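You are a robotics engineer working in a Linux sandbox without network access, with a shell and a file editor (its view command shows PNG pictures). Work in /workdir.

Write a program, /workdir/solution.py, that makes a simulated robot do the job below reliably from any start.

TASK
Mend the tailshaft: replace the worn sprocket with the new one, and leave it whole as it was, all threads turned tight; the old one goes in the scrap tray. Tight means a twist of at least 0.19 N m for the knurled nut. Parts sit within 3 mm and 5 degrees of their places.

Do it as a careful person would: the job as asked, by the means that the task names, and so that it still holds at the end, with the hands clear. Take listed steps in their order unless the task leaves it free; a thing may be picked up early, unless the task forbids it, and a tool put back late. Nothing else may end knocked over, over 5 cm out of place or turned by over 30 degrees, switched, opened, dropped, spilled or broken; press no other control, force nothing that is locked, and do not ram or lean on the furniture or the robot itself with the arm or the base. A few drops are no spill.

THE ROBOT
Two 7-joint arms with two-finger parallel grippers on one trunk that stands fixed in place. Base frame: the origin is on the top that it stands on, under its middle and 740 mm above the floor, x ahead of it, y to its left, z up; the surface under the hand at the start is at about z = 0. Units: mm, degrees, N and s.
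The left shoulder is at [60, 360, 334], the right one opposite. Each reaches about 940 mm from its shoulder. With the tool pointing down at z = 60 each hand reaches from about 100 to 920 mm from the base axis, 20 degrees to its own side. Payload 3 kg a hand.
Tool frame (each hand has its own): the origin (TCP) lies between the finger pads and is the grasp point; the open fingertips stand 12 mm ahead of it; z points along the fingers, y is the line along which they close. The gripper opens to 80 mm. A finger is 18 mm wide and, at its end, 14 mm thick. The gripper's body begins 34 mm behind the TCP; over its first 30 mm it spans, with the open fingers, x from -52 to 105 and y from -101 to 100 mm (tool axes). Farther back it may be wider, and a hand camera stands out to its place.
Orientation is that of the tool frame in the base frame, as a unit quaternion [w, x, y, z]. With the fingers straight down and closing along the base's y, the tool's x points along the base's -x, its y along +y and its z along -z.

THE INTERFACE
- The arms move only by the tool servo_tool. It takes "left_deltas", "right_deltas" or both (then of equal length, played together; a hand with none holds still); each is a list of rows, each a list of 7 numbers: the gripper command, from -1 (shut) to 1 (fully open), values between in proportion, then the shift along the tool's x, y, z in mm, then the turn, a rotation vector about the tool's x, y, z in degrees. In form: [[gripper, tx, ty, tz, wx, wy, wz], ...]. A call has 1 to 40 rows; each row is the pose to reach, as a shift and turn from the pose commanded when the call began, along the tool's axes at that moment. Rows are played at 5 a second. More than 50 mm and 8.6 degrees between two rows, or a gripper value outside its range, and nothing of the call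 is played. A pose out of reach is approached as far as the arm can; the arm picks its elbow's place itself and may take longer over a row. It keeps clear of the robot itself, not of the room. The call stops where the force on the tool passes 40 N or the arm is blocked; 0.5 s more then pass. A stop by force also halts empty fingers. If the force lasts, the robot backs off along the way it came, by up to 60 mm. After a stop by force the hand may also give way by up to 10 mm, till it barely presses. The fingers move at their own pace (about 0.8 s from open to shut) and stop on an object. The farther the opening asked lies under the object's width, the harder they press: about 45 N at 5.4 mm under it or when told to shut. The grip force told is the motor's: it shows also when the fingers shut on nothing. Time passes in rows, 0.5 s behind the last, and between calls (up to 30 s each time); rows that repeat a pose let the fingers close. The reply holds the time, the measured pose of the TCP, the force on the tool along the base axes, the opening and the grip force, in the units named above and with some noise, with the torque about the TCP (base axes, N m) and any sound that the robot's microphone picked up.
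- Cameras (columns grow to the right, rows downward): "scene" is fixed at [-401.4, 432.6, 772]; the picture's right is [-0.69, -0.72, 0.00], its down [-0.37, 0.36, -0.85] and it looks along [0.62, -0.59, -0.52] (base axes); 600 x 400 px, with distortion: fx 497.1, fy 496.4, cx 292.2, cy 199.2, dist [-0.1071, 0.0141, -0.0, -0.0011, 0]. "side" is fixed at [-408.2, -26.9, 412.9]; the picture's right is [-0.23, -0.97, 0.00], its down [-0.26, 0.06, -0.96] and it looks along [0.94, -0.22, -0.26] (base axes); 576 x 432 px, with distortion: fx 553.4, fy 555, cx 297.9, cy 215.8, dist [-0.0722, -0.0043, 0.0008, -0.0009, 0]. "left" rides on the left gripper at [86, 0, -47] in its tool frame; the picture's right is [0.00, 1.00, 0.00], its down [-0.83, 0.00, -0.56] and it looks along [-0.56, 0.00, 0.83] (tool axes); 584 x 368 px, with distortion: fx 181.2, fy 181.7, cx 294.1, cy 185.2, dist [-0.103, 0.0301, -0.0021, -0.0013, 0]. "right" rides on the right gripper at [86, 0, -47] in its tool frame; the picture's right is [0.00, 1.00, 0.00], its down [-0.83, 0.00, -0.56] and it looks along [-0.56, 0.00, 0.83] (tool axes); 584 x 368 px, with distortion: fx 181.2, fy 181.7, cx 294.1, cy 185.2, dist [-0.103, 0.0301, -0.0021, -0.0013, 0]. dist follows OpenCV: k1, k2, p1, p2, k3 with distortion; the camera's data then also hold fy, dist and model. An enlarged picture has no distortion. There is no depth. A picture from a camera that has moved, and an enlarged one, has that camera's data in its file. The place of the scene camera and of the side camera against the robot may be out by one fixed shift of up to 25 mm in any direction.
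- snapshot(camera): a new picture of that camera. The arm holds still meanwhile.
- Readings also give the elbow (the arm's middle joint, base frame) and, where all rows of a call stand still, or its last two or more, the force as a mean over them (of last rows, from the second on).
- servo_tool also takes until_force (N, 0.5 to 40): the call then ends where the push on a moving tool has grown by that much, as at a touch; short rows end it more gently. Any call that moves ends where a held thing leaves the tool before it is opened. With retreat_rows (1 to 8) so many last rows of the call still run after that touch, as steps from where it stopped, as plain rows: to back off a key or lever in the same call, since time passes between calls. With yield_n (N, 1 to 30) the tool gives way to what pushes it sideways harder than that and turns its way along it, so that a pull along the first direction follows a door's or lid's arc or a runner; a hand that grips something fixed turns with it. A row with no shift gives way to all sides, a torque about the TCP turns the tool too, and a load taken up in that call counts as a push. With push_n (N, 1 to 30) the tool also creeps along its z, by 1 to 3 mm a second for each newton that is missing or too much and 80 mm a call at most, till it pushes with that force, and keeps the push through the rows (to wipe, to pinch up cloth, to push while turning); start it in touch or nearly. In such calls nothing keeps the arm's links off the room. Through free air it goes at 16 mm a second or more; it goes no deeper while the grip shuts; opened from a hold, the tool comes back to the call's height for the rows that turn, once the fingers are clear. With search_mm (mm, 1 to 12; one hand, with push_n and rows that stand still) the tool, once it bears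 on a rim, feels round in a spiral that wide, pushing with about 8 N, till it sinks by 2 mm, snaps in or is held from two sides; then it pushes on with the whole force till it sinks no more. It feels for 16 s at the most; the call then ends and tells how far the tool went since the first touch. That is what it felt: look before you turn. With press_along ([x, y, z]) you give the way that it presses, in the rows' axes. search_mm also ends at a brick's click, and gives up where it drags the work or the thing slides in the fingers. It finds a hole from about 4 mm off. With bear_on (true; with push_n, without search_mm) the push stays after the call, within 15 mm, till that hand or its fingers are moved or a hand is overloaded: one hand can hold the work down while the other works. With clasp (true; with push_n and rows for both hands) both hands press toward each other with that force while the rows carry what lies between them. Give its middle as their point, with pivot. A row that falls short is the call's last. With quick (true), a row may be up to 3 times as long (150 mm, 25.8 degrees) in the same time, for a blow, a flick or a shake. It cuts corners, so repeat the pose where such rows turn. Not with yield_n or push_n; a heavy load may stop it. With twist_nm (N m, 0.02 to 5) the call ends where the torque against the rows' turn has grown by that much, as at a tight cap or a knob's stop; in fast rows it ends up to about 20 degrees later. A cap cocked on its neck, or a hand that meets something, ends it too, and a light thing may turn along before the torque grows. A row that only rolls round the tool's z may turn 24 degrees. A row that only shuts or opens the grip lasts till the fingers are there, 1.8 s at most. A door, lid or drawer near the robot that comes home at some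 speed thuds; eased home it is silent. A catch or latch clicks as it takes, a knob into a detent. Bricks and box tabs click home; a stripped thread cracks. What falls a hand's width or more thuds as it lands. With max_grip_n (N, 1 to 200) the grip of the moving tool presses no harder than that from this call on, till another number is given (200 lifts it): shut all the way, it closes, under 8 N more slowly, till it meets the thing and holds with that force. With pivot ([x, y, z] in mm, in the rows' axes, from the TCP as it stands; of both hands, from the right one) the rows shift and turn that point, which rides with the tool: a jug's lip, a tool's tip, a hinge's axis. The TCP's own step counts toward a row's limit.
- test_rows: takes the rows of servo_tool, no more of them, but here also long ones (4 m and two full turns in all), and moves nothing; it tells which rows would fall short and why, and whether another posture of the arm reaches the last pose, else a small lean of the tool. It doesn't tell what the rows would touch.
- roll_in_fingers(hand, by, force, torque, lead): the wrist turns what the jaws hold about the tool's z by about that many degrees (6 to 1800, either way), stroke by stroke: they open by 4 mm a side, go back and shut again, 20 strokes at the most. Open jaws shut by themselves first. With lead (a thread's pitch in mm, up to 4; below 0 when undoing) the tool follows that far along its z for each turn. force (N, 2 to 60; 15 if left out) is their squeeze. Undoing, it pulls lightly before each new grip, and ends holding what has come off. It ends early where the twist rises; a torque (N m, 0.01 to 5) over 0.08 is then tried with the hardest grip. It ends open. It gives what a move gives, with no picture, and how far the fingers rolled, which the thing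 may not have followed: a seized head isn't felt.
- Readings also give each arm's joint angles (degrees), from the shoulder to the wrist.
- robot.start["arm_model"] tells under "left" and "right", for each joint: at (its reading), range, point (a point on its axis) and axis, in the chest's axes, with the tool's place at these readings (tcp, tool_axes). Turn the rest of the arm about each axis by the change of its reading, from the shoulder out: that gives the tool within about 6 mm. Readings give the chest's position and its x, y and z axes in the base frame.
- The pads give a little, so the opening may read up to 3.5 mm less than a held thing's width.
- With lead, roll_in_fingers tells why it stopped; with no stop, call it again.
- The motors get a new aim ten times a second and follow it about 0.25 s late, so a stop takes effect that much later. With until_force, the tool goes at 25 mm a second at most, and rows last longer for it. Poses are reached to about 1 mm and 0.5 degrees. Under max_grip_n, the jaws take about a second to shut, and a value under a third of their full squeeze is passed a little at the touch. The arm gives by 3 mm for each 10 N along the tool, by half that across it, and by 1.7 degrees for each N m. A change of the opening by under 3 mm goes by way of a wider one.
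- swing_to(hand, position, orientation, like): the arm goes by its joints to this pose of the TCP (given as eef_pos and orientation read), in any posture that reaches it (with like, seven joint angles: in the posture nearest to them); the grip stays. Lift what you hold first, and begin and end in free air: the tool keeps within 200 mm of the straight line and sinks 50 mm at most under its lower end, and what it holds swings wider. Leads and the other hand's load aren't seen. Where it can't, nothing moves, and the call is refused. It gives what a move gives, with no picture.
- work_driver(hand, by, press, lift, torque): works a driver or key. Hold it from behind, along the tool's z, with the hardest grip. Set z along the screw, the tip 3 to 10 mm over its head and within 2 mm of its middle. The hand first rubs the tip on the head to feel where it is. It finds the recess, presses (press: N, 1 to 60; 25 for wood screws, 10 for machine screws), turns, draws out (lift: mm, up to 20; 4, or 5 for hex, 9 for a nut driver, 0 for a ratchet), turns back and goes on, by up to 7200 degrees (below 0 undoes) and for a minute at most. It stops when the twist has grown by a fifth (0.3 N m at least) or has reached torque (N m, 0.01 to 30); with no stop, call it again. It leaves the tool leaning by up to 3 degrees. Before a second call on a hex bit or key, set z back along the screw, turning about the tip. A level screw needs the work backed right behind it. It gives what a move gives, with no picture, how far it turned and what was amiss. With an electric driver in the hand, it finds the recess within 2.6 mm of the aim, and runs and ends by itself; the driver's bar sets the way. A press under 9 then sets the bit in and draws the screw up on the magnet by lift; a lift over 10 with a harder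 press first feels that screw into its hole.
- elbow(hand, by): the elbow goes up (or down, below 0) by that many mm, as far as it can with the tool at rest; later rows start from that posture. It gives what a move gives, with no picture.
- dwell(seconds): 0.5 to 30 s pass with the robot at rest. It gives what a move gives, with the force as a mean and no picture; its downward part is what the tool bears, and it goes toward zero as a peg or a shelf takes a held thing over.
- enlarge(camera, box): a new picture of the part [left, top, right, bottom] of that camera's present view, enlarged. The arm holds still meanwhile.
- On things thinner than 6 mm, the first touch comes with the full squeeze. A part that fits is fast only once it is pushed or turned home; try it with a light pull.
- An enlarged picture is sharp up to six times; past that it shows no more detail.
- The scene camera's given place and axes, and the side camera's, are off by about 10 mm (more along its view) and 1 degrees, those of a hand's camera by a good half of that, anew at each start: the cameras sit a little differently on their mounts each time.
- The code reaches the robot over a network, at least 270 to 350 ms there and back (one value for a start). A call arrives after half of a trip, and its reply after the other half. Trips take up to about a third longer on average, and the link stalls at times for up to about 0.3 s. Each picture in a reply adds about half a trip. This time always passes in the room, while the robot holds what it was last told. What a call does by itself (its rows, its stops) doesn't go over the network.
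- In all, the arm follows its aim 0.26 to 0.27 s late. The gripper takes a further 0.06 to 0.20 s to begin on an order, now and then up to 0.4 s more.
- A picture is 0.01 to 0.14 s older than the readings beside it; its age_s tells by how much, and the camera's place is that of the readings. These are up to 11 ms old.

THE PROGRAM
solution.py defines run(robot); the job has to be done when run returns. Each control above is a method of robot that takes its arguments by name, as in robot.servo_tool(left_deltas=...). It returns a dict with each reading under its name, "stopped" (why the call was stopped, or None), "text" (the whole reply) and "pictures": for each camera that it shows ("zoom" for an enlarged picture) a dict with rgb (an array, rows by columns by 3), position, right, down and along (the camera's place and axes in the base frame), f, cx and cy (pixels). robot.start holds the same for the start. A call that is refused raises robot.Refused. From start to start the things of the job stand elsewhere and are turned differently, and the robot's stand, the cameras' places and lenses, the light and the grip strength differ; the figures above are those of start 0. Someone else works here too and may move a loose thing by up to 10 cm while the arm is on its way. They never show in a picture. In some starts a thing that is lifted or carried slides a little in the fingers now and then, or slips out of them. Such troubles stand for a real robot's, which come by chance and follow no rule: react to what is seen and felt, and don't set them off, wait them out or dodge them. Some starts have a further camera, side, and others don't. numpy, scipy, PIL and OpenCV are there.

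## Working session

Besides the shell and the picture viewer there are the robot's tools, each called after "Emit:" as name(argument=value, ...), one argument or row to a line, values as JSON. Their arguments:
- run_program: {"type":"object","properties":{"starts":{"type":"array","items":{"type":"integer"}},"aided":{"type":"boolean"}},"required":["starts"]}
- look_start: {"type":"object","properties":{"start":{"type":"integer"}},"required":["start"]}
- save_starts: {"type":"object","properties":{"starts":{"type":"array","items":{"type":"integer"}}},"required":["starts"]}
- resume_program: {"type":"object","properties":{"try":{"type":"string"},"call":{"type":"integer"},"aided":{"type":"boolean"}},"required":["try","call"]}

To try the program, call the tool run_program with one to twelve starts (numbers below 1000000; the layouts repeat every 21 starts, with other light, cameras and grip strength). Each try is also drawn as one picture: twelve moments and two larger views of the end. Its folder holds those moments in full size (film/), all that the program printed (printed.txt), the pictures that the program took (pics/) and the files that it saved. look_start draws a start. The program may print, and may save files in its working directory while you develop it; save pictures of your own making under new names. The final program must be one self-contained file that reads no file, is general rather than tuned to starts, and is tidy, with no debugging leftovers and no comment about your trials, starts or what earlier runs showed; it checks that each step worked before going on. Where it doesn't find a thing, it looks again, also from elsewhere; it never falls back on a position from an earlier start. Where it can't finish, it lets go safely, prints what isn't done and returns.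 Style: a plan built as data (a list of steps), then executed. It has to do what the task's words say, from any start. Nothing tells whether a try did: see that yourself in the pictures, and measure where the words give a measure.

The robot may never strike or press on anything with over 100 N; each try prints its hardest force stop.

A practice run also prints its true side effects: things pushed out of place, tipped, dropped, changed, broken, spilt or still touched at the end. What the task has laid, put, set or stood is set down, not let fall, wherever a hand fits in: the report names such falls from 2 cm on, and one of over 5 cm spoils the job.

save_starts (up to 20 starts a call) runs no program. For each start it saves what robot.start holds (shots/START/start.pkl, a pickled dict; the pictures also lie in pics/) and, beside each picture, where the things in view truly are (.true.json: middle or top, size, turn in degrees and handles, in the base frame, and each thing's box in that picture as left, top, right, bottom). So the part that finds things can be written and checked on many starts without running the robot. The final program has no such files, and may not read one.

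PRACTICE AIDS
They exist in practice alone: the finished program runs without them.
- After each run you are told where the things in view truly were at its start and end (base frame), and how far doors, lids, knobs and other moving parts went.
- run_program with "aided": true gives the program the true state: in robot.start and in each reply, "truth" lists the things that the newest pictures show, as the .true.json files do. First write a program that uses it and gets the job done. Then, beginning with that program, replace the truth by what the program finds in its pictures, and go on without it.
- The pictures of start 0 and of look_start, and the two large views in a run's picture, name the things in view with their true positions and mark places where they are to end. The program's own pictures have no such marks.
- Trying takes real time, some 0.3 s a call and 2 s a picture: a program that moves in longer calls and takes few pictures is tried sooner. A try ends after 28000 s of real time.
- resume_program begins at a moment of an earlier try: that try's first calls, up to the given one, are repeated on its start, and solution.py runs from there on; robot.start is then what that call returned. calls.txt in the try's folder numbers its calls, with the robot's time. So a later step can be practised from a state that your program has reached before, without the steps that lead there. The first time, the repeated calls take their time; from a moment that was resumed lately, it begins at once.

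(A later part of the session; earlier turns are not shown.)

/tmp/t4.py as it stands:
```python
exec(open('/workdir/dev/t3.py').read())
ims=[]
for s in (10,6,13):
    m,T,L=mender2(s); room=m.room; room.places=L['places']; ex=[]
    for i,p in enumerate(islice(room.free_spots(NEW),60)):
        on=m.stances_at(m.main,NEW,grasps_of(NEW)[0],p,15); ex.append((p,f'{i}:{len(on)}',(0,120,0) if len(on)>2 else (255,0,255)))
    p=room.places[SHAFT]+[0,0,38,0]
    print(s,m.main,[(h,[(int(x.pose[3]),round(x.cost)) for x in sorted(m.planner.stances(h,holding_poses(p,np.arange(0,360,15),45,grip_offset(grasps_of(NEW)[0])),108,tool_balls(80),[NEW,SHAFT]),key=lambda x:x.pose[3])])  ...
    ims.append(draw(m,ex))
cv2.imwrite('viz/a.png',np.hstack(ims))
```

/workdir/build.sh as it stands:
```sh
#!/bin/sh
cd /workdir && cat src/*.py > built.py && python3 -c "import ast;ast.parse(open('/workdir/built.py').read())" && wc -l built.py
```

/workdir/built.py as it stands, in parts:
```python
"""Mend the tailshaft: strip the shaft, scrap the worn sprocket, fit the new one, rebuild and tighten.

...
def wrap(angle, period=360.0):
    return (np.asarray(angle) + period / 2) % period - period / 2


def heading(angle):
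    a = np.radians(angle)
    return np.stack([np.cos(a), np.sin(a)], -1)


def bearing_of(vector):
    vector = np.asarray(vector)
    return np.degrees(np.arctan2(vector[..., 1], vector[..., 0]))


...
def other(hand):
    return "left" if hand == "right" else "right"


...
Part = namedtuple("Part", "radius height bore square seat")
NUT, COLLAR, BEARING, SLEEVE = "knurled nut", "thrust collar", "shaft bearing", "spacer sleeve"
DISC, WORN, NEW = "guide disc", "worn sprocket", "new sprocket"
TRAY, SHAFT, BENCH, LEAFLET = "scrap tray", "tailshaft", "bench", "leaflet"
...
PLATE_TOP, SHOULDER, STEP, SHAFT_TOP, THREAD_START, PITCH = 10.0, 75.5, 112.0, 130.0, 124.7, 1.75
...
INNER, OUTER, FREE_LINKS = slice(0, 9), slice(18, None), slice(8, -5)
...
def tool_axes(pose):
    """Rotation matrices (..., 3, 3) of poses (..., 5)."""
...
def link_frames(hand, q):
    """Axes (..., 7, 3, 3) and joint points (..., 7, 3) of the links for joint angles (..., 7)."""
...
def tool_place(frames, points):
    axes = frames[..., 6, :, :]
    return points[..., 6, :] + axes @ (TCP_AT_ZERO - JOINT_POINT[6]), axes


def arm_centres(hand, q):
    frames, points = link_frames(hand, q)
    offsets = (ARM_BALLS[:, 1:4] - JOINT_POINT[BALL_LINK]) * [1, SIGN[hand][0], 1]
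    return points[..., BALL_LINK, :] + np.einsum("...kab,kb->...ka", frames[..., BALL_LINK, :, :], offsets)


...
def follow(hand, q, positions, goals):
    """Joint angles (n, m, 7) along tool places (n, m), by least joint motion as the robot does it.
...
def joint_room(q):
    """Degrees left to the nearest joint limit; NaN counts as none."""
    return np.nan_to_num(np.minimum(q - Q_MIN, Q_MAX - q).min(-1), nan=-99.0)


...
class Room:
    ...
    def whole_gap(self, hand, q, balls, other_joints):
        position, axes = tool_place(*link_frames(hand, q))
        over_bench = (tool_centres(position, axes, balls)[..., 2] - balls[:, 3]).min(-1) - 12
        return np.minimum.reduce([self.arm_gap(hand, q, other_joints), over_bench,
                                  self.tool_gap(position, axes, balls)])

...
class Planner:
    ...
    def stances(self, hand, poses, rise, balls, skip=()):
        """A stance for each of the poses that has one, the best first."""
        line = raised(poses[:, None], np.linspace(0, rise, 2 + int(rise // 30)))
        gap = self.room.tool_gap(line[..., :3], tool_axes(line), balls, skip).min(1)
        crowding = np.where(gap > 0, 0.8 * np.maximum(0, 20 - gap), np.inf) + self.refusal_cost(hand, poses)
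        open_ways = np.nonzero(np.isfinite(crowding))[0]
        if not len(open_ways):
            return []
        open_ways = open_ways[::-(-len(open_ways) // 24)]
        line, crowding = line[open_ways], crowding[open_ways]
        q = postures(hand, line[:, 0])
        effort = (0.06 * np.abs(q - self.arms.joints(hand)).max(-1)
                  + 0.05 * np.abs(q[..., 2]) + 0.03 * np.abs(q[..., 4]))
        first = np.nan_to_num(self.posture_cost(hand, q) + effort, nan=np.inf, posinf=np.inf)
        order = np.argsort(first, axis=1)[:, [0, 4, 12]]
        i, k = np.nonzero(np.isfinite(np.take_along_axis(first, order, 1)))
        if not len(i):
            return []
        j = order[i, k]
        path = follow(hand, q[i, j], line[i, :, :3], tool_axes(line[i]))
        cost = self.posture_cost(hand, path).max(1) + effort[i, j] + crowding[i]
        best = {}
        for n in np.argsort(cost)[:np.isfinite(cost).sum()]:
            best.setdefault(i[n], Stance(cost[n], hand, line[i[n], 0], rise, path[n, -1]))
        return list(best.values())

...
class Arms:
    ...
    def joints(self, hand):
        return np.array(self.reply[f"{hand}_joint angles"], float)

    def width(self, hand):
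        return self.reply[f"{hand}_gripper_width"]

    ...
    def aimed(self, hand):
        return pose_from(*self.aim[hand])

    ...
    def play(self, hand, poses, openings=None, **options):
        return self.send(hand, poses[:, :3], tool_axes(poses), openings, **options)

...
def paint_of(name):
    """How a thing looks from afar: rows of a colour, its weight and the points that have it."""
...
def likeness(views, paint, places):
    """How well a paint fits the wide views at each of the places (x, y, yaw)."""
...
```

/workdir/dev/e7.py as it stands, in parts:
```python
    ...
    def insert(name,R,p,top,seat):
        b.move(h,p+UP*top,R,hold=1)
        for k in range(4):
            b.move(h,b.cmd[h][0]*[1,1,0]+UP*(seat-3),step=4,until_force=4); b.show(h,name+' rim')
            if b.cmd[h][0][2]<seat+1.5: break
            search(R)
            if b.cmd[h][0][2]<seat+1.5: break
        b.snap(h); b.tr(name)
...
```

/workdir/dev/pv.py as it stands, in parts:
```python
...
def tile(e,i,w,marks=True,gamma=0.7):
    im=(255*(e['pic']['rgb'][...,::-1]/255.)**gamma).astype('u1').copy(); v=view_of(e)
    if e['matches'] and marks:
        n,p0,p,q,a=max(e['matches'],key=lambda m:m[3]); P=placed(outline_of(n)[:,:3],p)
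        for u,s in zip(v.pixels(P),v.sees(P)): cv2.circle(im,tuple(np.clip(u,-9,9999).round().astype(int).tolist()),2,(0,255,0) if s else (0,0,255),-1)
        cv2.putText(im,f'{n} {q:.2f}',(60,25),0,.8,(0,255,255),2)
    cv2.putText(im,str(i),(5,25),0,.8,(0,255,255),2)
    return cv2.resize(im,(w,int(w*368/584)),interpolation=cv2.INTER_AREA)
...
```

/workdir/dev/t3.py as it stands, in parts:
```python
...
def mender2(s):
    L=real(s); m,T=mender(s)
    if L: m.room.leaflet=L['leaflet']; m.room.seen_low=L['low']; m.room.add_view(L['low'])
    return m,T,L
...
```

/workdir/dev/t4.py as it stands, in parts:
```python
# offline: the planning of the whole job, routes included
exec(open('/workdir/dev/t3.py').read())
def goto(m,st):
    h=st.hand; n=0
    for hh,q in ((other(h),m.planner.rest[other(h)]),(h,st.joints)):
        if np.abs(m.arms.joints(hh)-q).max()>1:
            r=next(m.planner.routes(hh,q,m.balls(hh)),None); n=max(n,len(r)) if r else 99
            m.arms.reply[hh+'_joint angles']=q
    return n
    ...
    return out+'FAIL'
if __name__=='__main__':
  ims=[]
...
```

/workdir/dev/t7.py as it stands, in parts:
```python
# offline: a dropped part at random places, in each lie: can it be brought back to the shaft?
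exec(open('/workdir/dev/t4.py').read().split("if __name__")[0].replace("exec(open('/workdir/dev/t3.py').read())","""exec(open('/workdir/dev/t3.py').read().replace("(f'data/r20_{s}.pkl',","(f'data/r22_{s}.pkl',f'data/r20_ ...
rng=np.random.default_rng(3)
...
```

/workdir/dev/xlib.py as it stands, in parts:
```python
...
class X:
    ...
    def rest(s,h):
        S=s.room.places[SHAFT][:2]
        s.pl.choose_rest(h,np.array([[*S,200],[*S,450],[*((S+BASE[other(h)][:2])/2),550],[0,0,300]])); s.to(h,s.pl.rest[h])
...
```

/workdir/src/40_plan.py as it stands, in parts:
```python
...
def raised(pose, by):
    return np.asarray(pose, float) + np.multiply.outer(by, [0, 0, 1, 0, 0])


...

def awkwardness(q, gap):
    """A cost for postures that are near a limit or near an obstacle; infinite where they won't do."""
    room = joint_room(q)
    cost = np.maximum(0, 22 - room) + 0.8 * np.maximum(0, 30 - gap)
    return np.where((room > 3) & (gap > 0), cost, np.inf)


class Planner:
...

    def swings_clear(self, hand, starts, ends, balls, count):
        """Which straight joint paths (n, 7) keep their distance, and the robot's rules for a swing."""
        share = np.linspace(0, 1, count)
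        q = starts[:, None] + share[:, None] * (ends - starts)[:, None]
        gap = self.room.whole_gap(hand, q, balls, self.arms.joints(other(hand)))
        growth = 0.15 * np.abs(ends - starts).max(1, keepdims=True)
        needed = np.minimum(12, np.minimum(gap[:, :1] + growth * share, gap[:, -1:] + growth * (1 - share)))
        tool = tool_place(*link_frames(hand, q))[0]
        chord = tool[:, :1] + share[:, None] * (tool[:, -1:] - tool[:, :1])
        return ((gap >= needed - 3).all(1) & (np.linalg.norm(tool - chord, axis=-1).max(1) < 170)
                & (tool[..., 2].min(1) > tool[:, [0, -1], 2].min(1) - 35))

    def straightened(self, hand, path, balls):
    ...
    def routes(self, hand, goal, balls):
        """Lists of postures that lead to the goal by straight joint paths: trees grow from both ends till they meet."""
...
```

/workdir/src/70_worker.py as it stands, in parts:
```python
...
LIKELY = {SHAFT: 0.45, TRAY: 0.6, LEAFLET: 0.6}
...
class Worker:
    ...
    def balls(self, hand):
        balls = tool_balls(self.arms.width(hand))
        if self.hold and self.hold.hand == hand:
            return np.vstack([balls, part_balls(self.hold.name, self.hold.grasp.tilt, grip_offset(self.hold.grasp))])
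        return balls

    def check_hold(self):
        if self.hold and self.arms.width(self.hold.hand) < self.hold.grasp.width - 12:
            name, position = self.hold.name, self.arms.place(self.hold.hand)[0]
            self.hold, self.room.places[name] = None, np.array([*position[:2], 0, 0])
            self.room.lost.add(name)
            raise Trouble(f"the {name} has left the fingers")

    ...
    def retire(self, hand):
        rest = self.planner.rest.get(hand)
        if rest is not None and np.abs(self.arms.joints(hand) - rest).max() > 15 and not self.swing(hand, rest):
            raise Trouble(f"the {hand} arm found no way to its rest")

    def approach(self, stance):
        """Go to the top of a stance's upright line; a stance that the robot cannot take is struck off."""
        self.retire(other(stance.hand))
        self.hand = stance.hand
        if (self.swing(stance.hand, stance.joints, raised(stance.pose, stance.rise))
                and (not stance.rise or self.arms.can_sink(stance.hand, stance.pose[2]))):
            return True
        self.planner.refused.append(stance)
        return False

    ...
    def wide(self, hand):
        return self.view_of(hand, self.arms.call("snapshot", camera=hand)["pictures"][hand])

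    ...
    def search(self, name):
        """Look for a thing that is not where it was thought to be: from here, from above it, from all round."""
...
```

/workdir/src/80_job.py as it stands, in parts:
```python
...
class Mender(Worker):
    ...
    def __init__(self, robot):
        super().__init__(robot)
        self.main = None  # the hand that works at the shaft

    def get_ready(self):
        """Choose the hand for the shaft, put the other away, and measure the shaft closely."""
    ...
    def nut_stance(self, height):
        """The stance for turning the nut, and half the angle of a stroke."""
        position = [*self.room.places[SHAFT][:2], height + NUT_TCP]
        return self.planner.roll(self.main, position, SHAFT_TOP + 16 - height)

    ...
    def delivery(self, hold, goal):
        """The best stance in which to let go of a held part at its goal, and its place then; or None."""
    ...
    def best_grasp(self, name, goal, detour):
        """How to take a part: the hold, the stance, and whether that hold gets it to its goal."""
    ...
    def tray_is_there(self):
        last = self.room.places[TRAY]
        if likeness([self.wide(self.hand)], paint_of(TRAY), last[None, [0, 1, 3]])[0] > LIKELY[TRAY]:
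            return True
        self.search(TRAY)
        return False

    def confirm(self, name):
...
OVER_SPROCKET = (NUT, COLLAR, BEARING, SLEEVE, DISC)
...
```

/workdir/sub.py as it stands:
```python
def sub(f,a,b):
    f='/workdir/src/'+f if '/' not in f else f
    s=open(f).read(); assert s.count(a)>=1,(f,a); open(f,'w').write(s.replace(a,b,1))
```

```bash
cd /workdir; for s in 15 25 30 39 26; do cp runs/026_start$s/log.pkl data/r26_$s.pkl; done; grep -n "left the tool" runs/026_start39/log.txt | cut -c1-50; awk '/left the tool/{f=1} f' runs/026_start39/log.txt | grep -v "approach\|test_rows\|sightings scrap" | sed 's/knurled nut/nut/; s/  */ /g' | cut -c1-175 | head -40; grep -B6 "left the tool" runs/026_start39/log.txt | cut -c1-150
```

```text
96: 159.0   #63 swing_to r  [283.5 285.2 299.6 50.
 159.0 #63 swing_to r [283.5 285.2 299.6 50.1 28.8] w 0.2 F [-0.4 0.1 1.0] q [42, 16, 29, 118, -6, 15, -153] !! heard: thud STOP stopped (right hand): the held thing left the 
 159.0 TROUBLE in set_down : the nut has left the fingers
 159.0 recover ()
 160.5 #64 servo_tool r deltas=1 [283.5 285.2 299.6 50.1 28.8] w 50.2 F [1.4 -0.3 0.7] 
 160.5 ===== take the nut off
 160.5 search ('nut',)
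 160.5 #65 snapshot r pic 10 
 160.5 sightings nut 1 views ['[246.1 170.3 0.0 0.0] 0.71', '[243.8 37.0 0.0 0.0] 0.71', '[220.6 184.6 0.0 0.0] 0.62'] true [775.0, 613.0, 18.0] yaw -121.0 tilt 90
 160.5 #66 enlarge r pic 11 
 160.5 match nut from [254.0 60.5 0.0 0.0] -> [240.4 72.5 0.0 0.0] q 0.11 true [775.0, 613.0, 18.0] yaw -121.0 tilt 90
 160.5 match nut from [254.0 60.5 0.0 0.0] -> [242.5 54.9 0.0 0.0] q 0.11 true [775.0, 613.0, 18.0] yaw -121.0 tilt 90
 160.5 match nut from [254.0 60.5 0.0 -109.0] -> [254.5 46.7 0.0 -164.0] q 0.13 true [775.0, 613.0, 18.0] yaw -121.0 tilt 90
 160.5 match nut from [254.0 60.5 0.0 71.0] -> [254.3 54.8 0.0 26.5] q 0.14 true [775.0, 613.0, 18.0] yaw -121.0 tilt 90
 160.5 #67 enlarge r pic 12 cpu 1.6
 160.5 match nut from [396.2 745.4 0.0 0.0] -> [400.0 746.5 0.0 0.0] q 0.06 true [775.0, 613.0, 18.0] yaw -121.0 tilt 90
 160.5 match nut from [396.2 745.4 0.0 0.0] -> [406.2 751.2 -0.0 0.0] q 0.04 true [775.0, 613.0, 18.0] yaw -121.0 tilt 90
 160.5 match nut from [396.2 745.4 0.0 82.6] -> [402.0 753.0 0.0 71.9] q 0.06 true [775.0, 613.0, 18.0] yaw -121.0 tilt 90
 160.5 match nut from [396.2 745.4 0.0 -97.4] -> [388.6 748.0 -0.0 -85.4] q 0.05 true [775.0, 613.0, 18.0] yaw -121.0 tilt 90
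 171.0 #68 swing_to r [283.4 224.7 229.9 -150.3 29.8] w 50.2 F [-1.3 0.4 0.5] q [61, 35, 4, 82, 14, 88, 31] cpu 1.9
 171.0 #69 snapshot r pic 13 
 171.0 sightings nut 1 views ['[350.3 481.5 0.0 0.0] 0.77', '[306.0 369.0 0.0 0.0] 0.71', '[342.0 437.2 0.0 0.0] 0.62'] true [775.0, 613.0, 18.0] yaw -121.0 tilt 90
 171.0 #70 enlarge r pic 14 
 171.0 match nut from [218.8 733.8 0.0 0.0] -> [212.5 736.6 0.0 0.0] q 0.05 true [775.0, 613.0, 18.0] yaw -121.0 tilt 90
 171.0 match nut from [218.8 733.8 0.0 0.0] -> [208.8 741.3 0.0 0.0] q 0.04 true [775.0, 613.0, 18.0] yaw -121.0 tilt 90
 171.0 match nut from [218.8 733.8 0.0 92.1] -> [203.3 733.6 0.0 99.5] q 0.03 true [775.0, 613.0, 18.0] yaw -121.0 tilt 90
 171.0 match nut from [218.8 733.8 0.0 -87.9] -> [210.8 745.8 0.0 -87.3] q 0.03 true [775.0, 613.0, 18.0] yaw -121.0 tilt 90
 177.2 #71 swing_to r [283.7 225.2 300.4 119.6 30.0] w 50.2 F [0.2 -0.6 0.7] q [78, 9, -13, 117, 40, 43, 98] cpu 2.2
 177.2 #72 snapshot r pic 15 
 177.2 sightings nut 1 views ['[499.7 49.5 0.0 0.0] 0.83', '[480.0 185.0 0.0 0.0] 0.77', '[178.0 -114.5 0.0 0.0] 0.77'] true [775.0, 613.0, 18.0] yaw -121.0 tilt 90
 177.2 #73 enlarge r pic 16 
 177.2 match nut from [499.7 49.5 0.0 0.0] -> [508.0 65.7 0.0 0.0] q 0.17 true [775.0, 613.0, 18.0] yaw -121.0 tilt 90
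 177.2 match nut from [499.7 49.5 0.0 0.0] -> [512.0 59.4 0.0 0.0] q 0.10 true [775.0, 613.0, 18.0] yaw -121.0 tilt 90
 177.2 match nut from [499.7 49.5 0.0 -42.8] -> [509.3 63.7 0.0 -12.1] q 0.18 true [775.0, 613.0, 18.0] yaw -121.0 tilt 90
 177.2 match nut from [499.7 49.5 0.0 137.2] -> [499.3 49.3 0.0 158.3] q 0.19 true [775.0, 613.0, 18.0] yaw -121.0 tilt 90
 183.6 #74 swing_to r [283.2 225.5 300.2 -120.1 30.0] w 50.2 F [-0.1 0.1 0.6] q [63, 38, 7, 65, 1, 106, 10] cpu 1.9
 183.6 #75 snapshot r pic 17 
 183.6 sightings nut 1 views ['[205.4 535.4 0.0 0.0] 0.77', '[472.2 250.7 0.0 0.0] 0.71', '[612.9 305.7 0.0 0.0] 0.71'] true [775.0, 613.0, 18.0] yaw -121.0 tilt 90
 187.3 #76 swing_to r [475.6 -155.2 605.6 -134.1 -18.8] w 50.2 F [-1.0 0.3 -0.8] q [41, -23, -16, 106, 10, 82, -19] 
 190.0 #77 swing_to l [289.8 189.7 440.2 160.2 34.0] w 80.0 F [0.7 -0.5 0.9] q [34, -27, -2, 128, 6, 112, 13] 
 190.0 #78 snapshot l pic 18 
 151.0   #59 servo_tool r deltas=11 max_grip_n=30.0 [215.3 101.7 138.2 -114.2 -0.3] w 34.9 F [-0.7 -0.2 0.5]  
 153.7   #60 servo_tool r deltas=9 [214.8 100.2 138.2 54.3 -0.3] w 34.6 F [0.0 -4.3 -0.5]  
 154.8   #61 servo_tool r deltas=1 until_force=4 [215.2 101.4 143.5 54.1 -0.1] w 34.6 F [-0.1 0.8 -0.1]  
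 156.4   #62 servo_tool r deltas=2 until_force=15 [215.7 100.1 160.8 53.9 -0.1] w 34.6 F [0.2 0.3 -0.9]  
 156.4 set_down ('bench',)
 156.4 approach right [380.0 180.0 13.6 60.0 0.0] rise 40 cost 4
 159.0   #63 swing_to r  [283.5 285.2 299.6 50.1 28.8] w 0.2 F [-0.4 0.1 1.0] q [42, 16, 29, 118, -6, 15, -153] !! heard: thud STOP stopped (right han
```

```bash
cd /workdir && for s in 15 19 21 22 24 25 26 28 29 30 33; do echo "$s: refused $(grep -c REFUSED runs/026_start$s/log.txt) wanted $(grep -c WANTED runs/026_start$s/log.txt) maxcpu $(grep -o 'cpu [0-9.]*' runs/026_start$s/log.txt | sort -k2 -n | tail -1)"; done; awk '/lay the worn/{f=1} /put the new/{f=0} f' runs/026_start25/log.txt | grep -v "test_rows\|sightings" | sed 's/worn sprocket/worn/; s/  */ /g; s/swing_to was refused (it found no way there; nothing moved)//' | cut -c1-165 | head -50
```

```text
15: refused 4 wanted 2 maxcpu cpu 4.7
19: refused 0 wanted 10 maxcpu cpu 1.9
21: refused 1 wanted 0 maxcpu cpu 2.6
22: refused 0 wanted 0 maxcpu cpu 2.0
24: refused 5 wanted 4 maxcpu cpu 3.4
25: refused 0 wanted 1 maxcpu cpu 2.0
26: refused 0 wanted 2 maxcpu cpu 1.9
28: refused 1 wanted 1 maxcpu cpu 2.0
29: refused 1 wanted 3 maxcpu cpu 2.0
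30: refused 2 wanted 3 maxcpu cpu 2.0
33: refused 1 wanted 3 maxcpu cpu 2.1
 274.3 ===== lay the worn in the scrap tray
 274.3 pick worn left tilt 45 w 70.0 pose [226.4 -202.1 59.3 165.0 45.0] cost 6
 274.3 approach left [226.4 -202.1 59.3 165.0 45.0] rise 108 cost 6
 277.4 #117 swing_to l [399.7 154.1 286.3 -101.5 24.0] w 72.0 F [-0.1 0.2 0.0] q [-7, -44, 44, 166, 90, 35, 35] 
 280.8 #118 swing_to l [226.0 -202.0 167.1 165.0 45.0] w 72.0 F [0.3 -0.2 -0.3] q [63, 36, 0, 93, 32, 85, 36] 
 282.5 #120 servo_tool l deltas=1 [226.2 -202.1 167.5 165.2 45.0] w 79.8 F [0.0 -0.1 -0.1] 
 287.9 #121 servo_tool l deltas=12 until_force=5 [226.7 -200.7 59.8 165.1 45.1] w 79.8 F [-0.2 0.4 0.4] 
 289.7 #122 servo_tool l deltas=2 max_grip_n=30.0 [226.3 -201.9 60.3 165.2 45.0] w 69.4 F [-2.1 -2.2 2.1] 
 295.0 #123 servo_tool l deltas=11 until_force=15 [226.0 -202.7 167.7 165.2 45.0] w 69.4 F [-0.7 -0.5 -0.2] 
 295.0 set_down ('bench',)
 295.0 approach left [282.5 240.0 21.3 180.0 45.0] rise 40 cost 29
 298.4 #124 swing_to l [397.4 98.1 399.0 172.9 36.9] w 69.4 F [0.4 0.2 -0.7] q [30, -4, -4, 114, 23, 102, 12] cpu 1.2
 300.2 #125 swing_to l [363.9 206.5 249.8 178.0 33.8] w 69.4 F [-0.3 0.4 -0.7] q [18, -9, 4, 140, 9, 82, 17] 
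 302.0 #126 swing_to l [282.6 240.3 61.2 179.8 45.0] w 69.4 F [1.0 -0.3 0.1] q [2, 14, 17, 153, 11, 57, 10] 
 305.7 #128 servo_tool l deltas=9 until_force=3 [282.2 239.8 22.4 179.9 45.2] w 69.4 F [0.1 1.0 0.8] STOP stopped in row 9 (left hand): touch 
 307.0 #129 servo_tool l deltas=1 [282.2 239.8 22.3 179.9 45.2] w 80.0 F [0.0 0.2 -0.7] 
 309.5 #130 servo_tool l deltas=4 until_force=10 [281.9 239.9 60.9 180.0 45.0] w 80.0 F [0.0 -0.7 0.0] 
 309.5 pick worn left tilt 45 w 41.4 pose [282.5 240.0 36.0 180.0 45.0] cost 3
 309.5 approach left [282.5 240.0 36.0 180.0 45.0] rise 40 cost 3
 311.3 #131 swing_to l [282.7 240.2 76.1 179.8 45.0] w 80.0 F [-0.5 -0.4 0.2] q [-8, 12, 26, 153, 10, 60, 11] cpu 0.5
 313.4 #133 servo_tool l deltas=1 [282.8 240.0 76.0 179.9 45.1] w 57.0 F [0.1 0.4 0.0] 
 313.4 #134 enlarge l pic 10 
 313.4 match worn from [280.0 240.0 0.0 -30.0] -> [279.7 239.5 0.0 -32.0] q 0.59 true [279.0, 240.0, 14.0] yaw -30.0 tilt 0
 317.1 #135 servo_tool l deltas=6 until_force=5 [282.0 238.7 34.8 178.1 45.1] w 57.0 F [-0.1 0.2 -0.3] 
 319.0 #136 servo_tool l deltas=2 max_grip_n=30.0 [281.9 238.8 34.9 178.0 45.1] w 40.5 F [-0.3 -0.2 0.9] 
 321.6 #137 servo_tool l deltas=4 until_force=15 [282.2 239.3 75.6 178.0 45.1] w 40.5 F [-1.3 0.0 -1.3] 
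 321.6 set_down ('scrap tray',)
 321.6 approach left [388.9 -426.7 40.0 265.0 45.0] rise 50 cost 22
 323.6 #138 swing_to l [281.6 239.9 195.6 178.1 45.3] w 40.5 F [0.0 0.9 -0.5] q [-6, -10, 26, 152, 16, 82, 7] 
 326.0 #139 swing_to l [66.1 -25.0 367.4 163.2 47.1] w 40.5 F [0.2 0.8 -1.2] q [37, -14, 31, 129, 38, 100, 44] 
 329.3 #140 swing_to l [388.7 -426.8 89.7 -95.0 44.9] w 40.5 F [-0.2 0.4 -0.5] q [68, 64, 0, 64, 62, 22, 100] 
 329.3 #142 snapshot l pic 11 
 329.3 search ('scrap tray',)
 329.3 #143 snapshot l pic 12 
 329.3 approach left [383.0 -350.0 230.0 210.0 30.0] rise 0 cost 4
 333.4 #144 swing_to l [383.1 -349.7 230.2 -149.8 30.1] w 40.5 F [0.8 0.1 0.4] q [60, 52, -2, 57, 33, 74, 79] 
 333.4 #145 snapshot l pic 13 
 333.4 set_down ('scrap tray',)
 333.4 approach left [389.7 -419.0 40.0 265.0 45.0] rise 50 cost 19
 336.4 #146 swing_to l [389.6 -418.7 89.6 -95.0 44.9] w 40.5 F [-0.2 0.3 -0.7] q [67, 62, 0, 66, 64, 21, 97] 
 336.4 #148 snapshot l pic 14 
 336.4 search ('scrap tray',)
 336.4 #149 snapshot l pic 15 
 336.4 approach left [383.0 -342.5 230.0 210.0 30.0] rise 0 cost 4
 340.4 #150 swing_to l [383.2 -342.4 229.8 -150.0 30.1] w 40.9 F [-0.5 -0.9 -0.7] q [57, 50, 3, 61, 29, 72, 79] 
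 340.4 #151 snapshot l pic 16 
 340.4 set_down ('scrap tray',)
 340.4 approach left [389.7 -419.0 40.0 265.0 45.0] rise 50 cost 19
 343.4 #152 swing_to l [389.2 -419.2 89.4 -95.2 45.0] w 40.9 F [-0.3 -0.9 -0.3] q [68, 63, 0, 66, 65, 22, 97] 
 343.4 #154 snapshot l pic 17 
```

```bash
cd /workdir && awk '/left the tool/{f=1} f' runs/026_start39/log.txt | grep -E "swing_to|sightings knurled|q 0.[3-9]|TROUBLE|search|recover" | sed 's/knurled nut//; s/  */ /g; s/true.*//; s/ w .*//' | cut -c1-140 | awk '$1>189' | head -48; python3 dev/pv.py data/r26_25.pkl 2 584 11 13; cp viz/a.png viz/b.png
```

```text
 190.0 #77 swing_to l [289.8 189.7 440.2 160.2 34.0]
 190.0 sightings 1 views ['[654.2 334.1 0.0 0.0] 0.77', '[748.5 493.0 0.0 0.0] 0.77', '[625.1 431.4 0.0 0.0] 0.62'] 
 193.6 #79 swing_to l [517.5 162.5 897.0 134.3 -64.1]
 195.5 #80 swing_to r [290.1 -190.7 440.2 -160.0 33.9]
 195.5 sightings 1 views ['[677.3 -404.1 0.0 0.0] 0.77', '[359.5 45.0 0.0 0.0] 0.77', '[391.8 73.8 0.0 0.0] 0.77'] 
 200.3 #83 swing_to r [476.1 -154.7 605.4 -133.9 -18.6]
 203.3 #84 swing_to l [289.7 189.8 439.6 150.1 -0.2]
 203.3 sightings 1 views ['[427.2 746.0 0.0 0.0] 0.72', '[776.9 476.2 0.0 0.0] 0.51', '[776.9 250.9 0.0 0.0] 0.51'] 
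 207.4 #86 swing_to l [517.9 162.7 897.1 134.0 -64.0]
 210.4 #87 swing_to r [360.3 -441.6 618.0 157.1 -19.9]
 212.5 #88 swing_to r [340.5 -379.8 440.3 179.9 -0.1]
 212.5 sightings 1 views ['[705.9 716.5 0.0 0.0] 0.71', '[739.0 715.5 0.0 0.0] 0.71', '[722.9 732.1 0.0 0.0] 0.60'] 
 217.6 #91 swing_to r [339.9 -380.2 520.4 -180.0 -0.1]
 221.1 #92 swing_to r [476.2 -154.9 605.2 -134.0 -18.7]
 223.8 #93 swing_to l [339.9 380.5 440.1 120.1 34.1]
 223.8 sightings 1 views ['[712.7 250.8 0.0 0.0] 0.83', '[271.9 3.9 0.0 0.0] 0.77', '[691.0 271.5 0.0 0.0] 0.77'] 
 227.3 #95 swing_to l [517.4 162.9 897.2 134.3 -64.5]
 229.2 #96 swing_to r [300.2 -310.2 439.9 -139.7 33.9]
 229.2 sightings 1 views ['[321.5 105.8 0.0 0.0] 0.83', '[283.9 -71.0 0.0 0.0] 0.77', '[322.4 169.9 0.0 0.0] 0.77'] 
 236.3 #100 swing_to r [475.9 -154.6 605.2 -134.1 -18.5]
 238.7 #101 swing_to l [289.6 190.6 439.9 89.8 25.0]
 238.7 sightings 1 views ['[14.6 -215.2 0.0 0.0] 0.72', '[210.0 -270.5 0.0 0.0] 0.71', '[37.8 -146.5 0.0 0.0] 0.71'] 
 245.0 #104 swing_to l [517.9 162.1 897.0 134.2 -64.3]
 246.9 #105 swing_to r [289.8 -190.5 439.8 -119.9 25.0]
 246.9 sightings 1 views ['[210.0 239.0 0.0 0.0] 0.71', '[201.8 303.7 0.0 0.0] 0.71', '[210.5 191.0 0.0 0.0] 0.66'] 
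 246.9 match from [210.5 191.0 0.0 0.0] -> [203.3 177.6 0.0 0.0] q 0.38 
 246.9 match from [210.5 191.0 0.0 0.0] -> [206.3 178.3 0.0 0.0] q 0.40 
 246.9 match from [210.5 191.0 0.0 96.6] -> [205.4 183.7 0.0 90.8] q 0.38 
 246.9 match from [210.5 191.0 0.0 -83.4] -> [200.5 176.5 0.0 -126.9] q 0.30 
 246.9 recover ()
 251.5 search ('',)
 251.5 sightings 1 views ['[282.3 204.8 0.0 0.0] 0.71', '[164.0 269.7 0.0 0.0] 0.71', '[170.0 247.5 0.0 0.0] 0.71'] 
 254.7 #111 swing_to r [206.1 118.5 229.8 -149.6 30.2]
 254.7 sightings 1 views ['[253.0 397.8 0.0 0.0] 0.71', '[426.9 22.1 0.0 0.0] 0.71', '[356.0 32.5 0.0 0.0] 0.71'] 
 258.4 #113 swing_to r [206.4 118.0 300.1 120.0 30.2]
 258.4 sightings 1 views ['[74.7 -225.5 0.0 0.0] 0.77', '[95.5 -150.6 0.0 0.0] 0.77', '[420.7 102.8 0.0 0.0] 0.77'] 
 262.3 #115 swing_to r [205.9 178.1 300.1 -119.9 29.9]
 262.3 sightings 1 views ['[441.2 262.4 0.0 0.0] 0.62', '[175.3 420.9 0.0 0.0] 0.62', '[571.0 239.8 0.0 0.0] 0.62'] 
 265.7 #117 swing_to r [475.9 -155.4 605.8 -134.1 -18.6]
 268.4 #118 swing_to l [289.3 190.2 440.0 160.1 34.3]
 268.4 sightings 1 views ['[650.0 333.8 0.0 0.0] 0.77', '[450.0 -316.0 0.0 0.0] 0.62', '[727.9 481.7 0.0 0.0] 0.62'] 
 275.0 #121 swing_to l [517.8 162.9 896.9 134.0 -64.2]
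 276.8 #122 swing_to r [289.3 -189.8 439.6 -160.0 34.0]
 276.8 sightings 1 views ['[699.5 -460.5 0.0 0.0] 0.81', '[379.0 121.0 0.0 0.0] 0.77', '[664.4 -438.6 0.0 0.0] 0.71'] 
 279.5 #124 swing_to r [475.8 -155.3 605.1 -134.1 -18.7]
 282.6 #125 swing_to l [289.9 190.2 440.2 150.0 0.0]
 282.6 sightings 1 views ['[433.5 747.0 0.0 0.0] 0.73', '[252.5 -241.5 0.0 0.0] 0.54', '[777.0 465.5 0.0 0.0] 0.51'] 
 286.6 #127 swing_to l [518.0 162.5 896.5 134.3 -64.2]
```

View /workdir/viz/b.png

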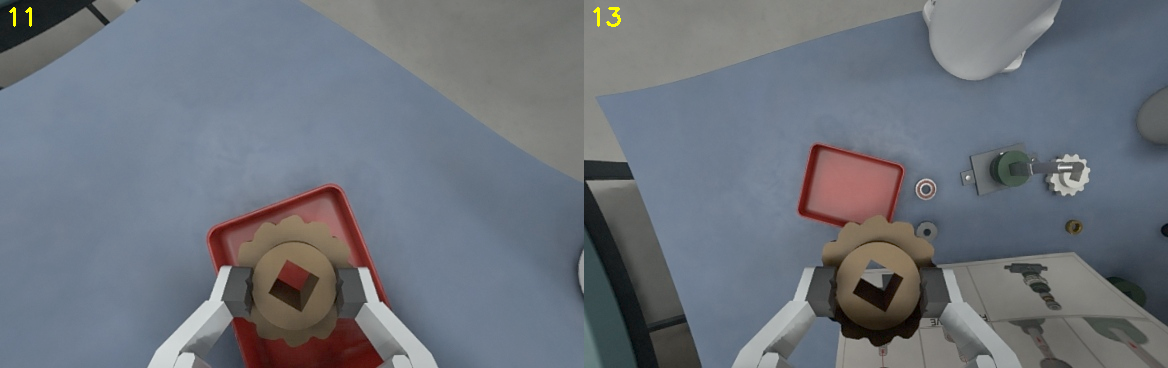

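```bash
cd /workdir && python3 - <<'E'
import sys; sys.path.insert(0,'/workdir')
from sub import sub
sub('40_plan.py','''def awkwardness(q, gap):''','''def arched_way(start, end, height, ramp, bow, count):
    """So many evenly spaced poses after start, up to end, and the number of slow rows that they are worth.

    The way rises by height over its higher end, ramps over a share of its length, and bows to the left.
    """
    share = np.linspace(0, 1, 200)
    poses, top = start + np.outer(share, end - start), max(start[2], end[2]) + height
    poses[:, :2] += np.outer(bow * np.sin(np.pi * share), heading(bearing_of(end - start) + 90))
    poses[:, 2] = np.minimum(np.interp(share, [0, ramp], [start[2], top]),
                             np.interp(share, [1 - ramp, 1], [top, end[2]]))
    rows = np.cumsum(np.linalg.norm(np.diff(poses, axis=0, prepend=[start]) / [22, 22, 22, 7, 7], axis=1))
    return np.column_stack([np.interp(np.linspace(0, rows[-1], count + 1)[1:], rows, c) for c in poses.T]), rows[-1]


def awkwardness(q, gap):''')
sub('40_plan.py','''    def swings_clear(self, hand, starts, ends, balls, count):''','''    def level_way(self, stance, balls):
        """Rows by which a held part goes level and low to over a stance, near its posture; none if there is no way."""
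        hand, q = stance.hand, self.arms.joints(stance.hand)
        start, end = self.arms.aimed(hand), raised(stance.pose, stance.rise)
        turn = wrap(end[3] - start[3])
        ends = [np.array([*end[:3], start[3] + each, end[4]]) for each in (turn, turn - 360 * np.sign(turn))]
        for height in (0, 50, 110):
            shapes = [(start, end, height, ramp, bow) for bow in (0, 50, -50, 110, -110)
                      for ramp in (0.6, 0.3, 0.03) for end in ends]
            poses, rows = map(np.array, zip(*(arched_way(*shape, 50) for shape in shapes)))
            path = follow(hand, np.tile(q, (len(shapes), 1)), poses[..., :3], tool_axes(poses))
            good = (joint_room(path).min(1) > 2) & (np.abs(path[:, -1] - stance.joints)[:, 3:].max(1) < 45)
            for i in np.nonzero(good)[0]:
                gap = self.room.whole_gap(hand, np.vstack([q, path[i]]), balls, self.arms.joints(other(hand)))
                growth = np.linspace(0, 3 * rows[i], len(gap))
                if (gap >= np.minimum(12, np.minimum(gap[0] + growth, gap[-1] + growth[::-1])) - 3).all():
                    return arched_way(*shapes[i], 1 + int(rows[i]))[0]
        return []

    def swings_clear(self, hand, starts, ends, balls, count):''')
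sub('70_worker.py','''    def approach(self, stance):
        """Go to the top of a stance's upright line; a stance that the robot cannot take is struck off."""
        self.retire(other(stance.hand))
        self.hand = stance.hand
''','''    def carry(self, stance):
        """Take the held part level, low and slowly to over a stance, as far as that goes."""
        poses, stop = self.planner.level_way(stance, self.balls(stance.hand)), None
        with suppress(Refusal):
            while len(poses) and not stop:
                stop, poses = self.arms.play(stance.hand, poses[:24]), poses[24:]
        self.check_hold()

    def approach(self, stance):
        """Go to the top of a stance's upright line; a stance that the robot cannot take is struck off."""
        self.retire(other(stance.hand))
        self.hand = stance.hand
        if self.hold:
            self.carry(stance)
''')
sub('80_job.py','''        last = self.room.places[TRAY]
        if likeness([self.wide(self.hand)], paint_of(TRAY), last[None, [0, 1, 3]])[0] > LIKELY[TRAY]:
            return True
        self.search(TRAY)
        return False
''','''        """Whether the tray shows under the held part, or did just now from farther off; else it is sought."""
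        last, just_seen, self.tray_stayed = self.room.places[TRAY], self.tray_stayed, False
        if just_seen or likeness([self.wide(self.hand)], paint_of(TRAY), last[None, [0, 1, 3]])[0] > LIKELY[TRAY]:
            return True
        self.search(TRAY)
        self.tray_stayed = np.hypot(*(self.room.places[TRAY] - last)[:2]) < 15
        return False
''')
sub('80_job.py','''        self.main = None  # the hand that works at the shaft
''','''        self.main = None  # the hand that works at the shaft
        self.tray_stayed = False
''')
E
./build.sh; cat > dev/t8.py <<'E'
# offline: whole plan, how many carries go level
src=open('/workdir/dev/t4.py').read().split("if __name__")[0].replace("exec(open('/workdir/dev/t3.py').read())","""exec(open('/workdir/dev/t3.py').read().replace("(f'data/r20_{s}.pkl',","(f'data/r22_{s}.pkl',f'data/r20_{s}.pkl',"))""")
exec(src)
def bring(m,name,goal):
    out=''; detour=45
    for k in range(5):
        hold,st,direct=m.best_grasp(name,goal,detour); h=hold.hand
        m.arms.reply[other(h)+'_joint angles']=m.planner.rest[other(h)]; m.arms.reply[h+'_joint angles']=st.joints
        top=raised(st.pose,st.rise); m.arms.aim[h]=top[:3],tool_axes(top); m.arms.reply[h+'_gripper_width']=hold.grasp.width
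        del m.room.places[name]; m.hold=hold=hold._replace(grasp=hold.grasp.landing or hold.grasp)
        st2,place=m.delivery(hold,goal if direct else BENCH)
        if name==NUT and goal==SHAFT and direct: st2=m.nut_stance(THREAD_START)[0]
        t=time.time(); w=m.planner.level_way(st2,m.balls(h)); TT.append(time.time()-t)
        if len(w):
            qe=follow(h,st.joints[None],w[None,:,:3],tool_axes(w)[None])[0,-1]; d=np.linalg.norm(arm_centres(h,qe)-arm_centres(h,st2.joints),axis=1)[FREE_LINKS].max()
            m.arms.reply[h+'_joint angles']=qe; r=next(m.planner.routes(h,st2.joints,m.balls(h)),[])
            out+=f"{len(w)}"+(f"^{w[:,2].max():.0f}" if w[:,2].max()>max(top[2],w[-1,2])+5 else '')+(f"d{d:.0f}" if d>100 else '')+(f'R{len(r)}' if len(r)!=1 else ''); N[0]+=1
        else: out+='X'; N[1]+=1; os.environ.get('V') and print(name,top,st.joints,raised(st2.pose,st2.rise),st2.joints)
        m.arms.reply[h+'_joint angles']=st2.joints; m.room.places[name]=place; m.hold=None
        if direct: return out
        out+='>'; detour*=2
    return out+'FAIL'
TT=[];N=[0,0]
for s in map(int,sys.argv[1:]):
    m,T,L=mender2(s); out=[]
    try:
        for n in OVER_SPROCKET: out.append(bring(m,n,BENCH))
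        out.append('| '+bring(m,WORN,TRAY))
        for n in (NEW,*reversed(OVER_SPROCKET)): out.append(bring(m,n,SHAFT))
    except Trouble as e: out.append(repr(e))
    print(s,m.main[0],*out,flush=True)
print(N,max(TT),np.mean(TT))
E
(timeout 550 python3 dev/t8.py 0 1 2 3 4 5 6 7 8 9 10 > /tmp/a.txt 2>&1 & timeout 550 python3 dev/t8.py 11 12 13 14 15 16 17 18 19 20 > /tmp/b.txt 2>&1; wait); cat /tmp/a.txt /tmp/b.txt
```

```text
1796 built.py
0 l 13 11 14 19 26 | 14>11 9 26d118R2 19 15R2 11 16R2
1 l 13 11 12 15 20 | 10>16 14 20 11 12 X 11
2 l 18 16 22 20 X | 15>12 X>26 X 20 22R2 17R2 20R2
3 l 14 15 13 22 27 | 30^204>31^140 12 16R2 23R2 9R2 15 17R2
4 l 13 11 16 17 32^212 | 14>31 12 27^212R2 19 10 11 18
5 l 11 14 11 14 19 | 12>X 10 19 13 10 11 14
6 l 12 9 9 19 22 | 11>25^140 21^113>19d261R2 22 18 9 10R2 16R2
7 r 12 11 12 11 14 | 18>X 10d296R2 14 14 11 11 11
8 l 13 17 11 14 16 | 21>22 X>22 16 13 11 14 X
9 l X X 21 18 19 | 20>15 X>21 19 18 X X X
10 l 14 10 12 15 22 | 12>X 20 22 16 11 10R2 16R2
[132, 15] 0.3240830898284912 0.06228234330002142
11 r 12 22 12 31 18 | 9>20^140 13 18 28 11 11 13
12 l X X 13d105 12 27 | 11>13 13 18 12 15d111R2 11d109R2 11R2
13 l 22^210d191R2 X 19 17 18 | 18>13 X 18 17 X X X
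14 r 13 10 11 19 11 | 12>33^130 13 11 18 11 10 22R2
15 l 21 14 10 27 20 | 13>27^137d102R2 X>21 20 22 10 15 18R2
16 l 13 11 11 20 15 | 10>11 13^126>9 15 17 11 11 16R2
17 r 11 13 14 20 20 | 28>X 9 31R2 22 14R2 12R2 10R2
18 r 11 11 11 14 11 | 17>X X>22d136R2 11 14 11 11 12
19 l 13 15 12 17 15 | 25>18 X 15 14 11 11 13
20 l 14 11 11 21 22 | 36^277d116R2>17^137 11 13 17 11 11 14R2
[121, 12] 0.32116174697875977 0.06092024745797753
```

```bash
cd /workdir && python3 - <<'E'
import sys; sys.path.insert(0,'/workdir')
from sub import sub
sub('40_plan.py','''        growth = 0.15 * np.abs(ends - starts).max(1, keepdims=True)
        needed = np.minimum(12, np.minimum(gap[:, :1] + growth * share, gap[:, -1:] + growth * (1 - share)))
        tool = tool_place(*link_frames(hand, q))[0]
        chord = tool[:, :1] + share[:, None] * (tool[:, -1:] - tool[:, :1])
        return ((gap >= needed - 3).all(1) & (np.linalg.norm(tool - chord, axis=-1).max(1) < 170)
''','''        tool = tool_place(*link_frames(hand, q))[0]
        chord = tool[:, :1] + share[:, None] * (tool[:, -1:] - tool[:, :1])
        growth = np.minimum(0.15 * np.abs(ends - starts).max(1), np.linalg.norm(tool[:, -1] - tool[:, 0], axis=1))
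        return (keeps_clear(gap, growth) & (np.linalg.norm(tool - chord, axis=-1).max(1) < 170)
''')
sub('40_plan.py','''                growth = np.linspace(0, 3 * rows[i], len(gap))
                if (gap >= np.minimum(12, np.minimum(gap[0] + growth, gap[-1] + growth[::-1])) - 3).all():
''','''                if keeps_clear(gap, 3 * rows[i]):
''')
sub('40_plan.py','''def awkwardness(q, gap):''','''def keeps_clear(gap, growth):
    """Whether the gaps (..., n) along a way are ample; away from a tight end they must widen, at growth a way."""
    widening = np.multiply.outer(growth, np.linspace(0, 1, gap.shape[-1]))
    needed = np.minimum(gap[..., :1] + widening, gap[..., -1:] + widening[..., ::-1])
    return (gap >= np.minimum(12, needed) - 3).all(-1)


def awkwardness(q, gap):''')
E
./build.sh; (V=1 timeout 550 python3 dev/t8.py 1 2 5 7 8 9 10 > /tmp/a.txt 2>&1 & V=1 timeout 550 python3 dev/t8.py 12 13 15 17 18 19 > /tmp/b.txt 2>&1; wait); cat /tmp/a.txt /tmp/b.txt | sed 's/\. */ /g; s/  */ /g'
```

```text
1801 built.py
thrust collar [380 60 54 170 0 ] [ 42 17 1 148 -1 15 34 ] [215 0 160 380 0 ] [-36 47 95 152 -62 55 -50 ]
1 l 13 11 12 15 20 | 10>16 14 20 11 12 X 11
guide disc [ 154 -132 162 150 45 ] [ 64 26 6 110 25 82 28 ] [-201 158 56 60 45 ] [125 23 11 138 8 64 10 ]
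new sprocket [ 41 -189 75 60 -15 ] [ 23 53 61 128 -78 33 19 ] [ 560 -220 75 225 -15 ] [ 66 63 -23 62 7 60 96 ]
guide disc [-201 158 56 60 45 ] [125 23 11 138 8 64 10 ] [ 154 -132 162 150 45 ] [ 72 26 -3 110 28 83 26 ]
2 l 18 16 22 20 X | 15>12 X>26 X 20 22R2 17R2 20R2
worn sprocket [320 40 73 165 0 ] [ 74 12 -20 153 15 16 25 ] [ 276 -343 87 150 0 ] [ 33 75 65 74 -67 72 70 ]
5 l 11 14 11 14 19 | 12>X 10 19 13 10 11 14
worn sprocket [ 360 80 73 -165 0 ] [ 57 24 -1 130 1 26 40 ] [ 207 -126 87 195 0 ] [ 24 16 41 148 152 -22 -105 ]
7 r 12 11 12 11 14 | 18>X 10d296R2 14 14 11 11 11
new sprocket [101 -29 75 107 55 ] [ 80 33 1 116 6 85 4 ] [404 204 75 225 55 ] [ 13 23 -6 136 46 71 16 ]
knurled nut [380 -80 54 145 0 ] [ 54 28 0 127 -0 25 19 ] [215 0 160 30 0 ] [-35 48 95 152 -63 56 -40 ]
8 l 13 17 11 14 16 | 21>22 X>22 16 13 11 14 X
knurled nut [131 11 160 355 0 ] [-28 63 97 157 -72 68 -58 ] [ 200 -120 54 0 0 ] [ 64 24 8 136 -10 21 -99 ]
thrust collar [131 11 160 375 0 ] [-28 66 97 157 -74 70 -37 ] [260 -60 54 90 0 ] [ 65 20 -1 143 1 17 -26 ]
new sprocket [ 36 -161 76 228 20 ] [ 21 49 58 134 -76 22 -175 ] [380 340 76 315 20 ] [ -65 21 44 152 -137 -6 -112 ]
shaft bearing [440 120 54 150 0 ] [ 34 18 -1 146 1 16 1 ] [131 11 160 375 0 ] [-29 60 98 157 -71 66 -39 ]
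thrust collar [260 -60 54 95 0 ] [ 67 20 -2 143 3 17 -23 ] [131 11 160 380 0 ] [-27 75 96 157 -78 79 -30 ]
knurled nut [ 200 -120 54 -200 0 ] [ 65 24 7 136 -8 21 60 ] [131 11 160 0 0 ] [-27 72 97 157 -77 76 -51 ]
9 l X X 21 18 19 | 20>15 X>21 19 18 X X X
worn sprocket [160 -20 73 24 0 ] [ 28 13 40 155 -31 17 -59 ] [ 448 -339 87 0 0 ] [ 71 72 -25 42 25 70 -126 ]
10 l 14 10 12 15 22 | 12>X 20 22 16 11 10R2 16R2
[79, 15] 0 2828330993652344 0 05568852576803654
knurled nut [165 -50 160 135 0 ] [-23 20 95 150 -35 37 55 ] [340 0 54 120 0 ] [ 52 19 -0 145 0 16 -8 ]
thrust collar [165 -50 160 105 0 ] [-24 18 96 150 -32 36 23 ] [340 -80 54 30 0 ] [ 57 25 0 132 -1 22 -92 ]
12 l X X 13d105 12 27 | 11>13 13 18 12 15d111R2 11d109R2 11R2
thrust collar [131 11 160 375 0 ] [-28 66 97 157 -74 70 -37 ] [240 -80 54 105 0 ] [ 65 21 2 141 -3 18 -5 ]
new sprocket [ -83 -206 61 317 45 ] [139 10 -5 158 -1 56 -2 ] [133 13 167 225 45 ] [ 75 12 -5 131 19 81 15 ]
shaft bearing [420 120 54 210 0 ] [ 33 17 0 149 -0 14 64 ] [131 11 160 390 0 ] [-29 60 98 157 -71 66 -24 ]
thrust collar [240 -80 54 85 0 ] [ 66 21 1 141 -1 18 -26 ] [131 11 160 355 0 ] [-29 60 98 157 -71 65 -59 ]
knurled nut [ 180 -120 54 -45 0 ] [ 47 26 25 136 -28 23 -129 ] [131 11 160 0 0 ] [-27 72 97 157 -77 76 -51 ]
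13 l 22^210d191R2 X 19 17 18 | 18>13 X 18 17 X X X
new sprocket [ 278 -129 73 390 0 ] [ 65 24 1 130 -1 26 -83 ] [140 100 73 75 0 ] [ 45 17 36 149 150 -20 -176 ]
15 l 21 14 10 27 20 | 13>27^137d102R2 X>21 20 22 10 15 18R2
worn sprocket [ 320 -260 76 315 20 ] [ 100 30 -72 153 -142 -15 40 ] [ 29 161 90 110 20 ] [ 92 31 -8 113 -145 -21 -55 ]
17 r 11 13 14 20 20 | 28>X 9 31R2 22 14R2 12R2 10R2
worn sprocket [400 -80 73 210 0 ] [ 26 14 12 148 -9 18 16 ] [ 186 -164 87 0 0 ] [ 110 13 -64 158 -142 -20 10 ]
new sprocket [118 24 76 142 45 ] [-15 53 59 161 -32 0 106 ] [401 298 76 120 45 ] [23 60 43 93 19 24 87 ]
18 r 11 11 11 14 11 | 17>X X>22d136R2 11 14 11 11 12
new sprocket [206 73 61 254 45 ] [-33 46 68 155 143 5 -45 ] [217 -50 167 180 45 ] [ 61 12 -6 131 39 72 31 ]
19 l 13 15 12 17 15 | 25>18 X 15 14 11 11 13
[68, 12] 0 2799193859100342 0 05524000525474548
```

```bash
cd /workdir && cp built.py /tmp/built_keep.py && for w in 0.12 0.22; do sed "s/effort = (0.06 \* np.abs/effort = ($w * np.abs/" /tmp/built_keep.py > built.py; (timeout 280 python3 dev/t8.py 0 1 2 3 4 5 6 7 8 9 10 > /tmp/a.txt 2>&1 & timeout 280 python3 dev/t8.py 11 12 13 14 15 16 17 18 19 20 > /tmp/b.txt 2>&1; wait); echo "w=$w"; cat /tmp/a.txt /tmp/b.txt | grep -E "X|^\[|Trouble|FAIL"; done; ./build.sh
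```

```text
w=0.12
1 l 11 14 12 10 16 | 20>14 14R2 23 9 12 X 13
2 l 18 16 20 20 X | 15>12 X>27 X 20 20R2 17R2 21d183R2
4 l 12 11 9 18 32^212 | 17>32 X>28^217 27^212 19 9 11 18
6 l 12 9 9 17 21 | 11>25^140 21^113>X 21d253R2 16 9 9 16R2
8 l 11 14 11 11 16 | 18>22 X>15 16 11 11 11 X
[140, 8] 0.2826261520385742 0.05805557160764127
13 l 10d107 X 17 17 18 | 18>12 X 18 17 18 14 X
15 l 14 14 10 29 18 | 13>23^140 X>38^277 18 22 10 15 18
18 r 11 11 11 11 10 | 15>X X>16d116R2 10 11 11 11 12
19 l 11 17 11 13 14 | 19>18 X 14 14 11 14 12
[126, 7] 0.28859877586364746 0.053101691984592525
w=0.22
1 l 13 14 12 10 16 | 20>14 14 16 9 12 11 X
2 l 16 16 17R2 X 27 | 15>17 X>X 27 X 20R2 16R2 23d264R2
4 l 12 11 9 19 28 | 17>32 X>28^217 25 20 9 11 21d168R3
8 l 12 12 11 11 14 | 19>23 X>21 14 12 11 14 13
[142, 7] 0.30564332008361816 0.057126408455355854
12 l 11 13 12 X 16 | 9>7 13 20 14 11 13 34d166R3
13 l 10d107 16 16 17 20 | 21>12 X 20 17 16 19 X
15 l 14 14 10 22 17 | 13>23^140 X>18 17 20 10 15 22d173R2
18 r 11 11 12 11 10 | 15>20 X>16d116R2 10 11 11 11 19R2
19 l 11 10 14 13 17 | 25>19 X 17 13 15 10 12
[128, 6] 0.4038968086242676 0.05576573734852805
1801 built.py
```

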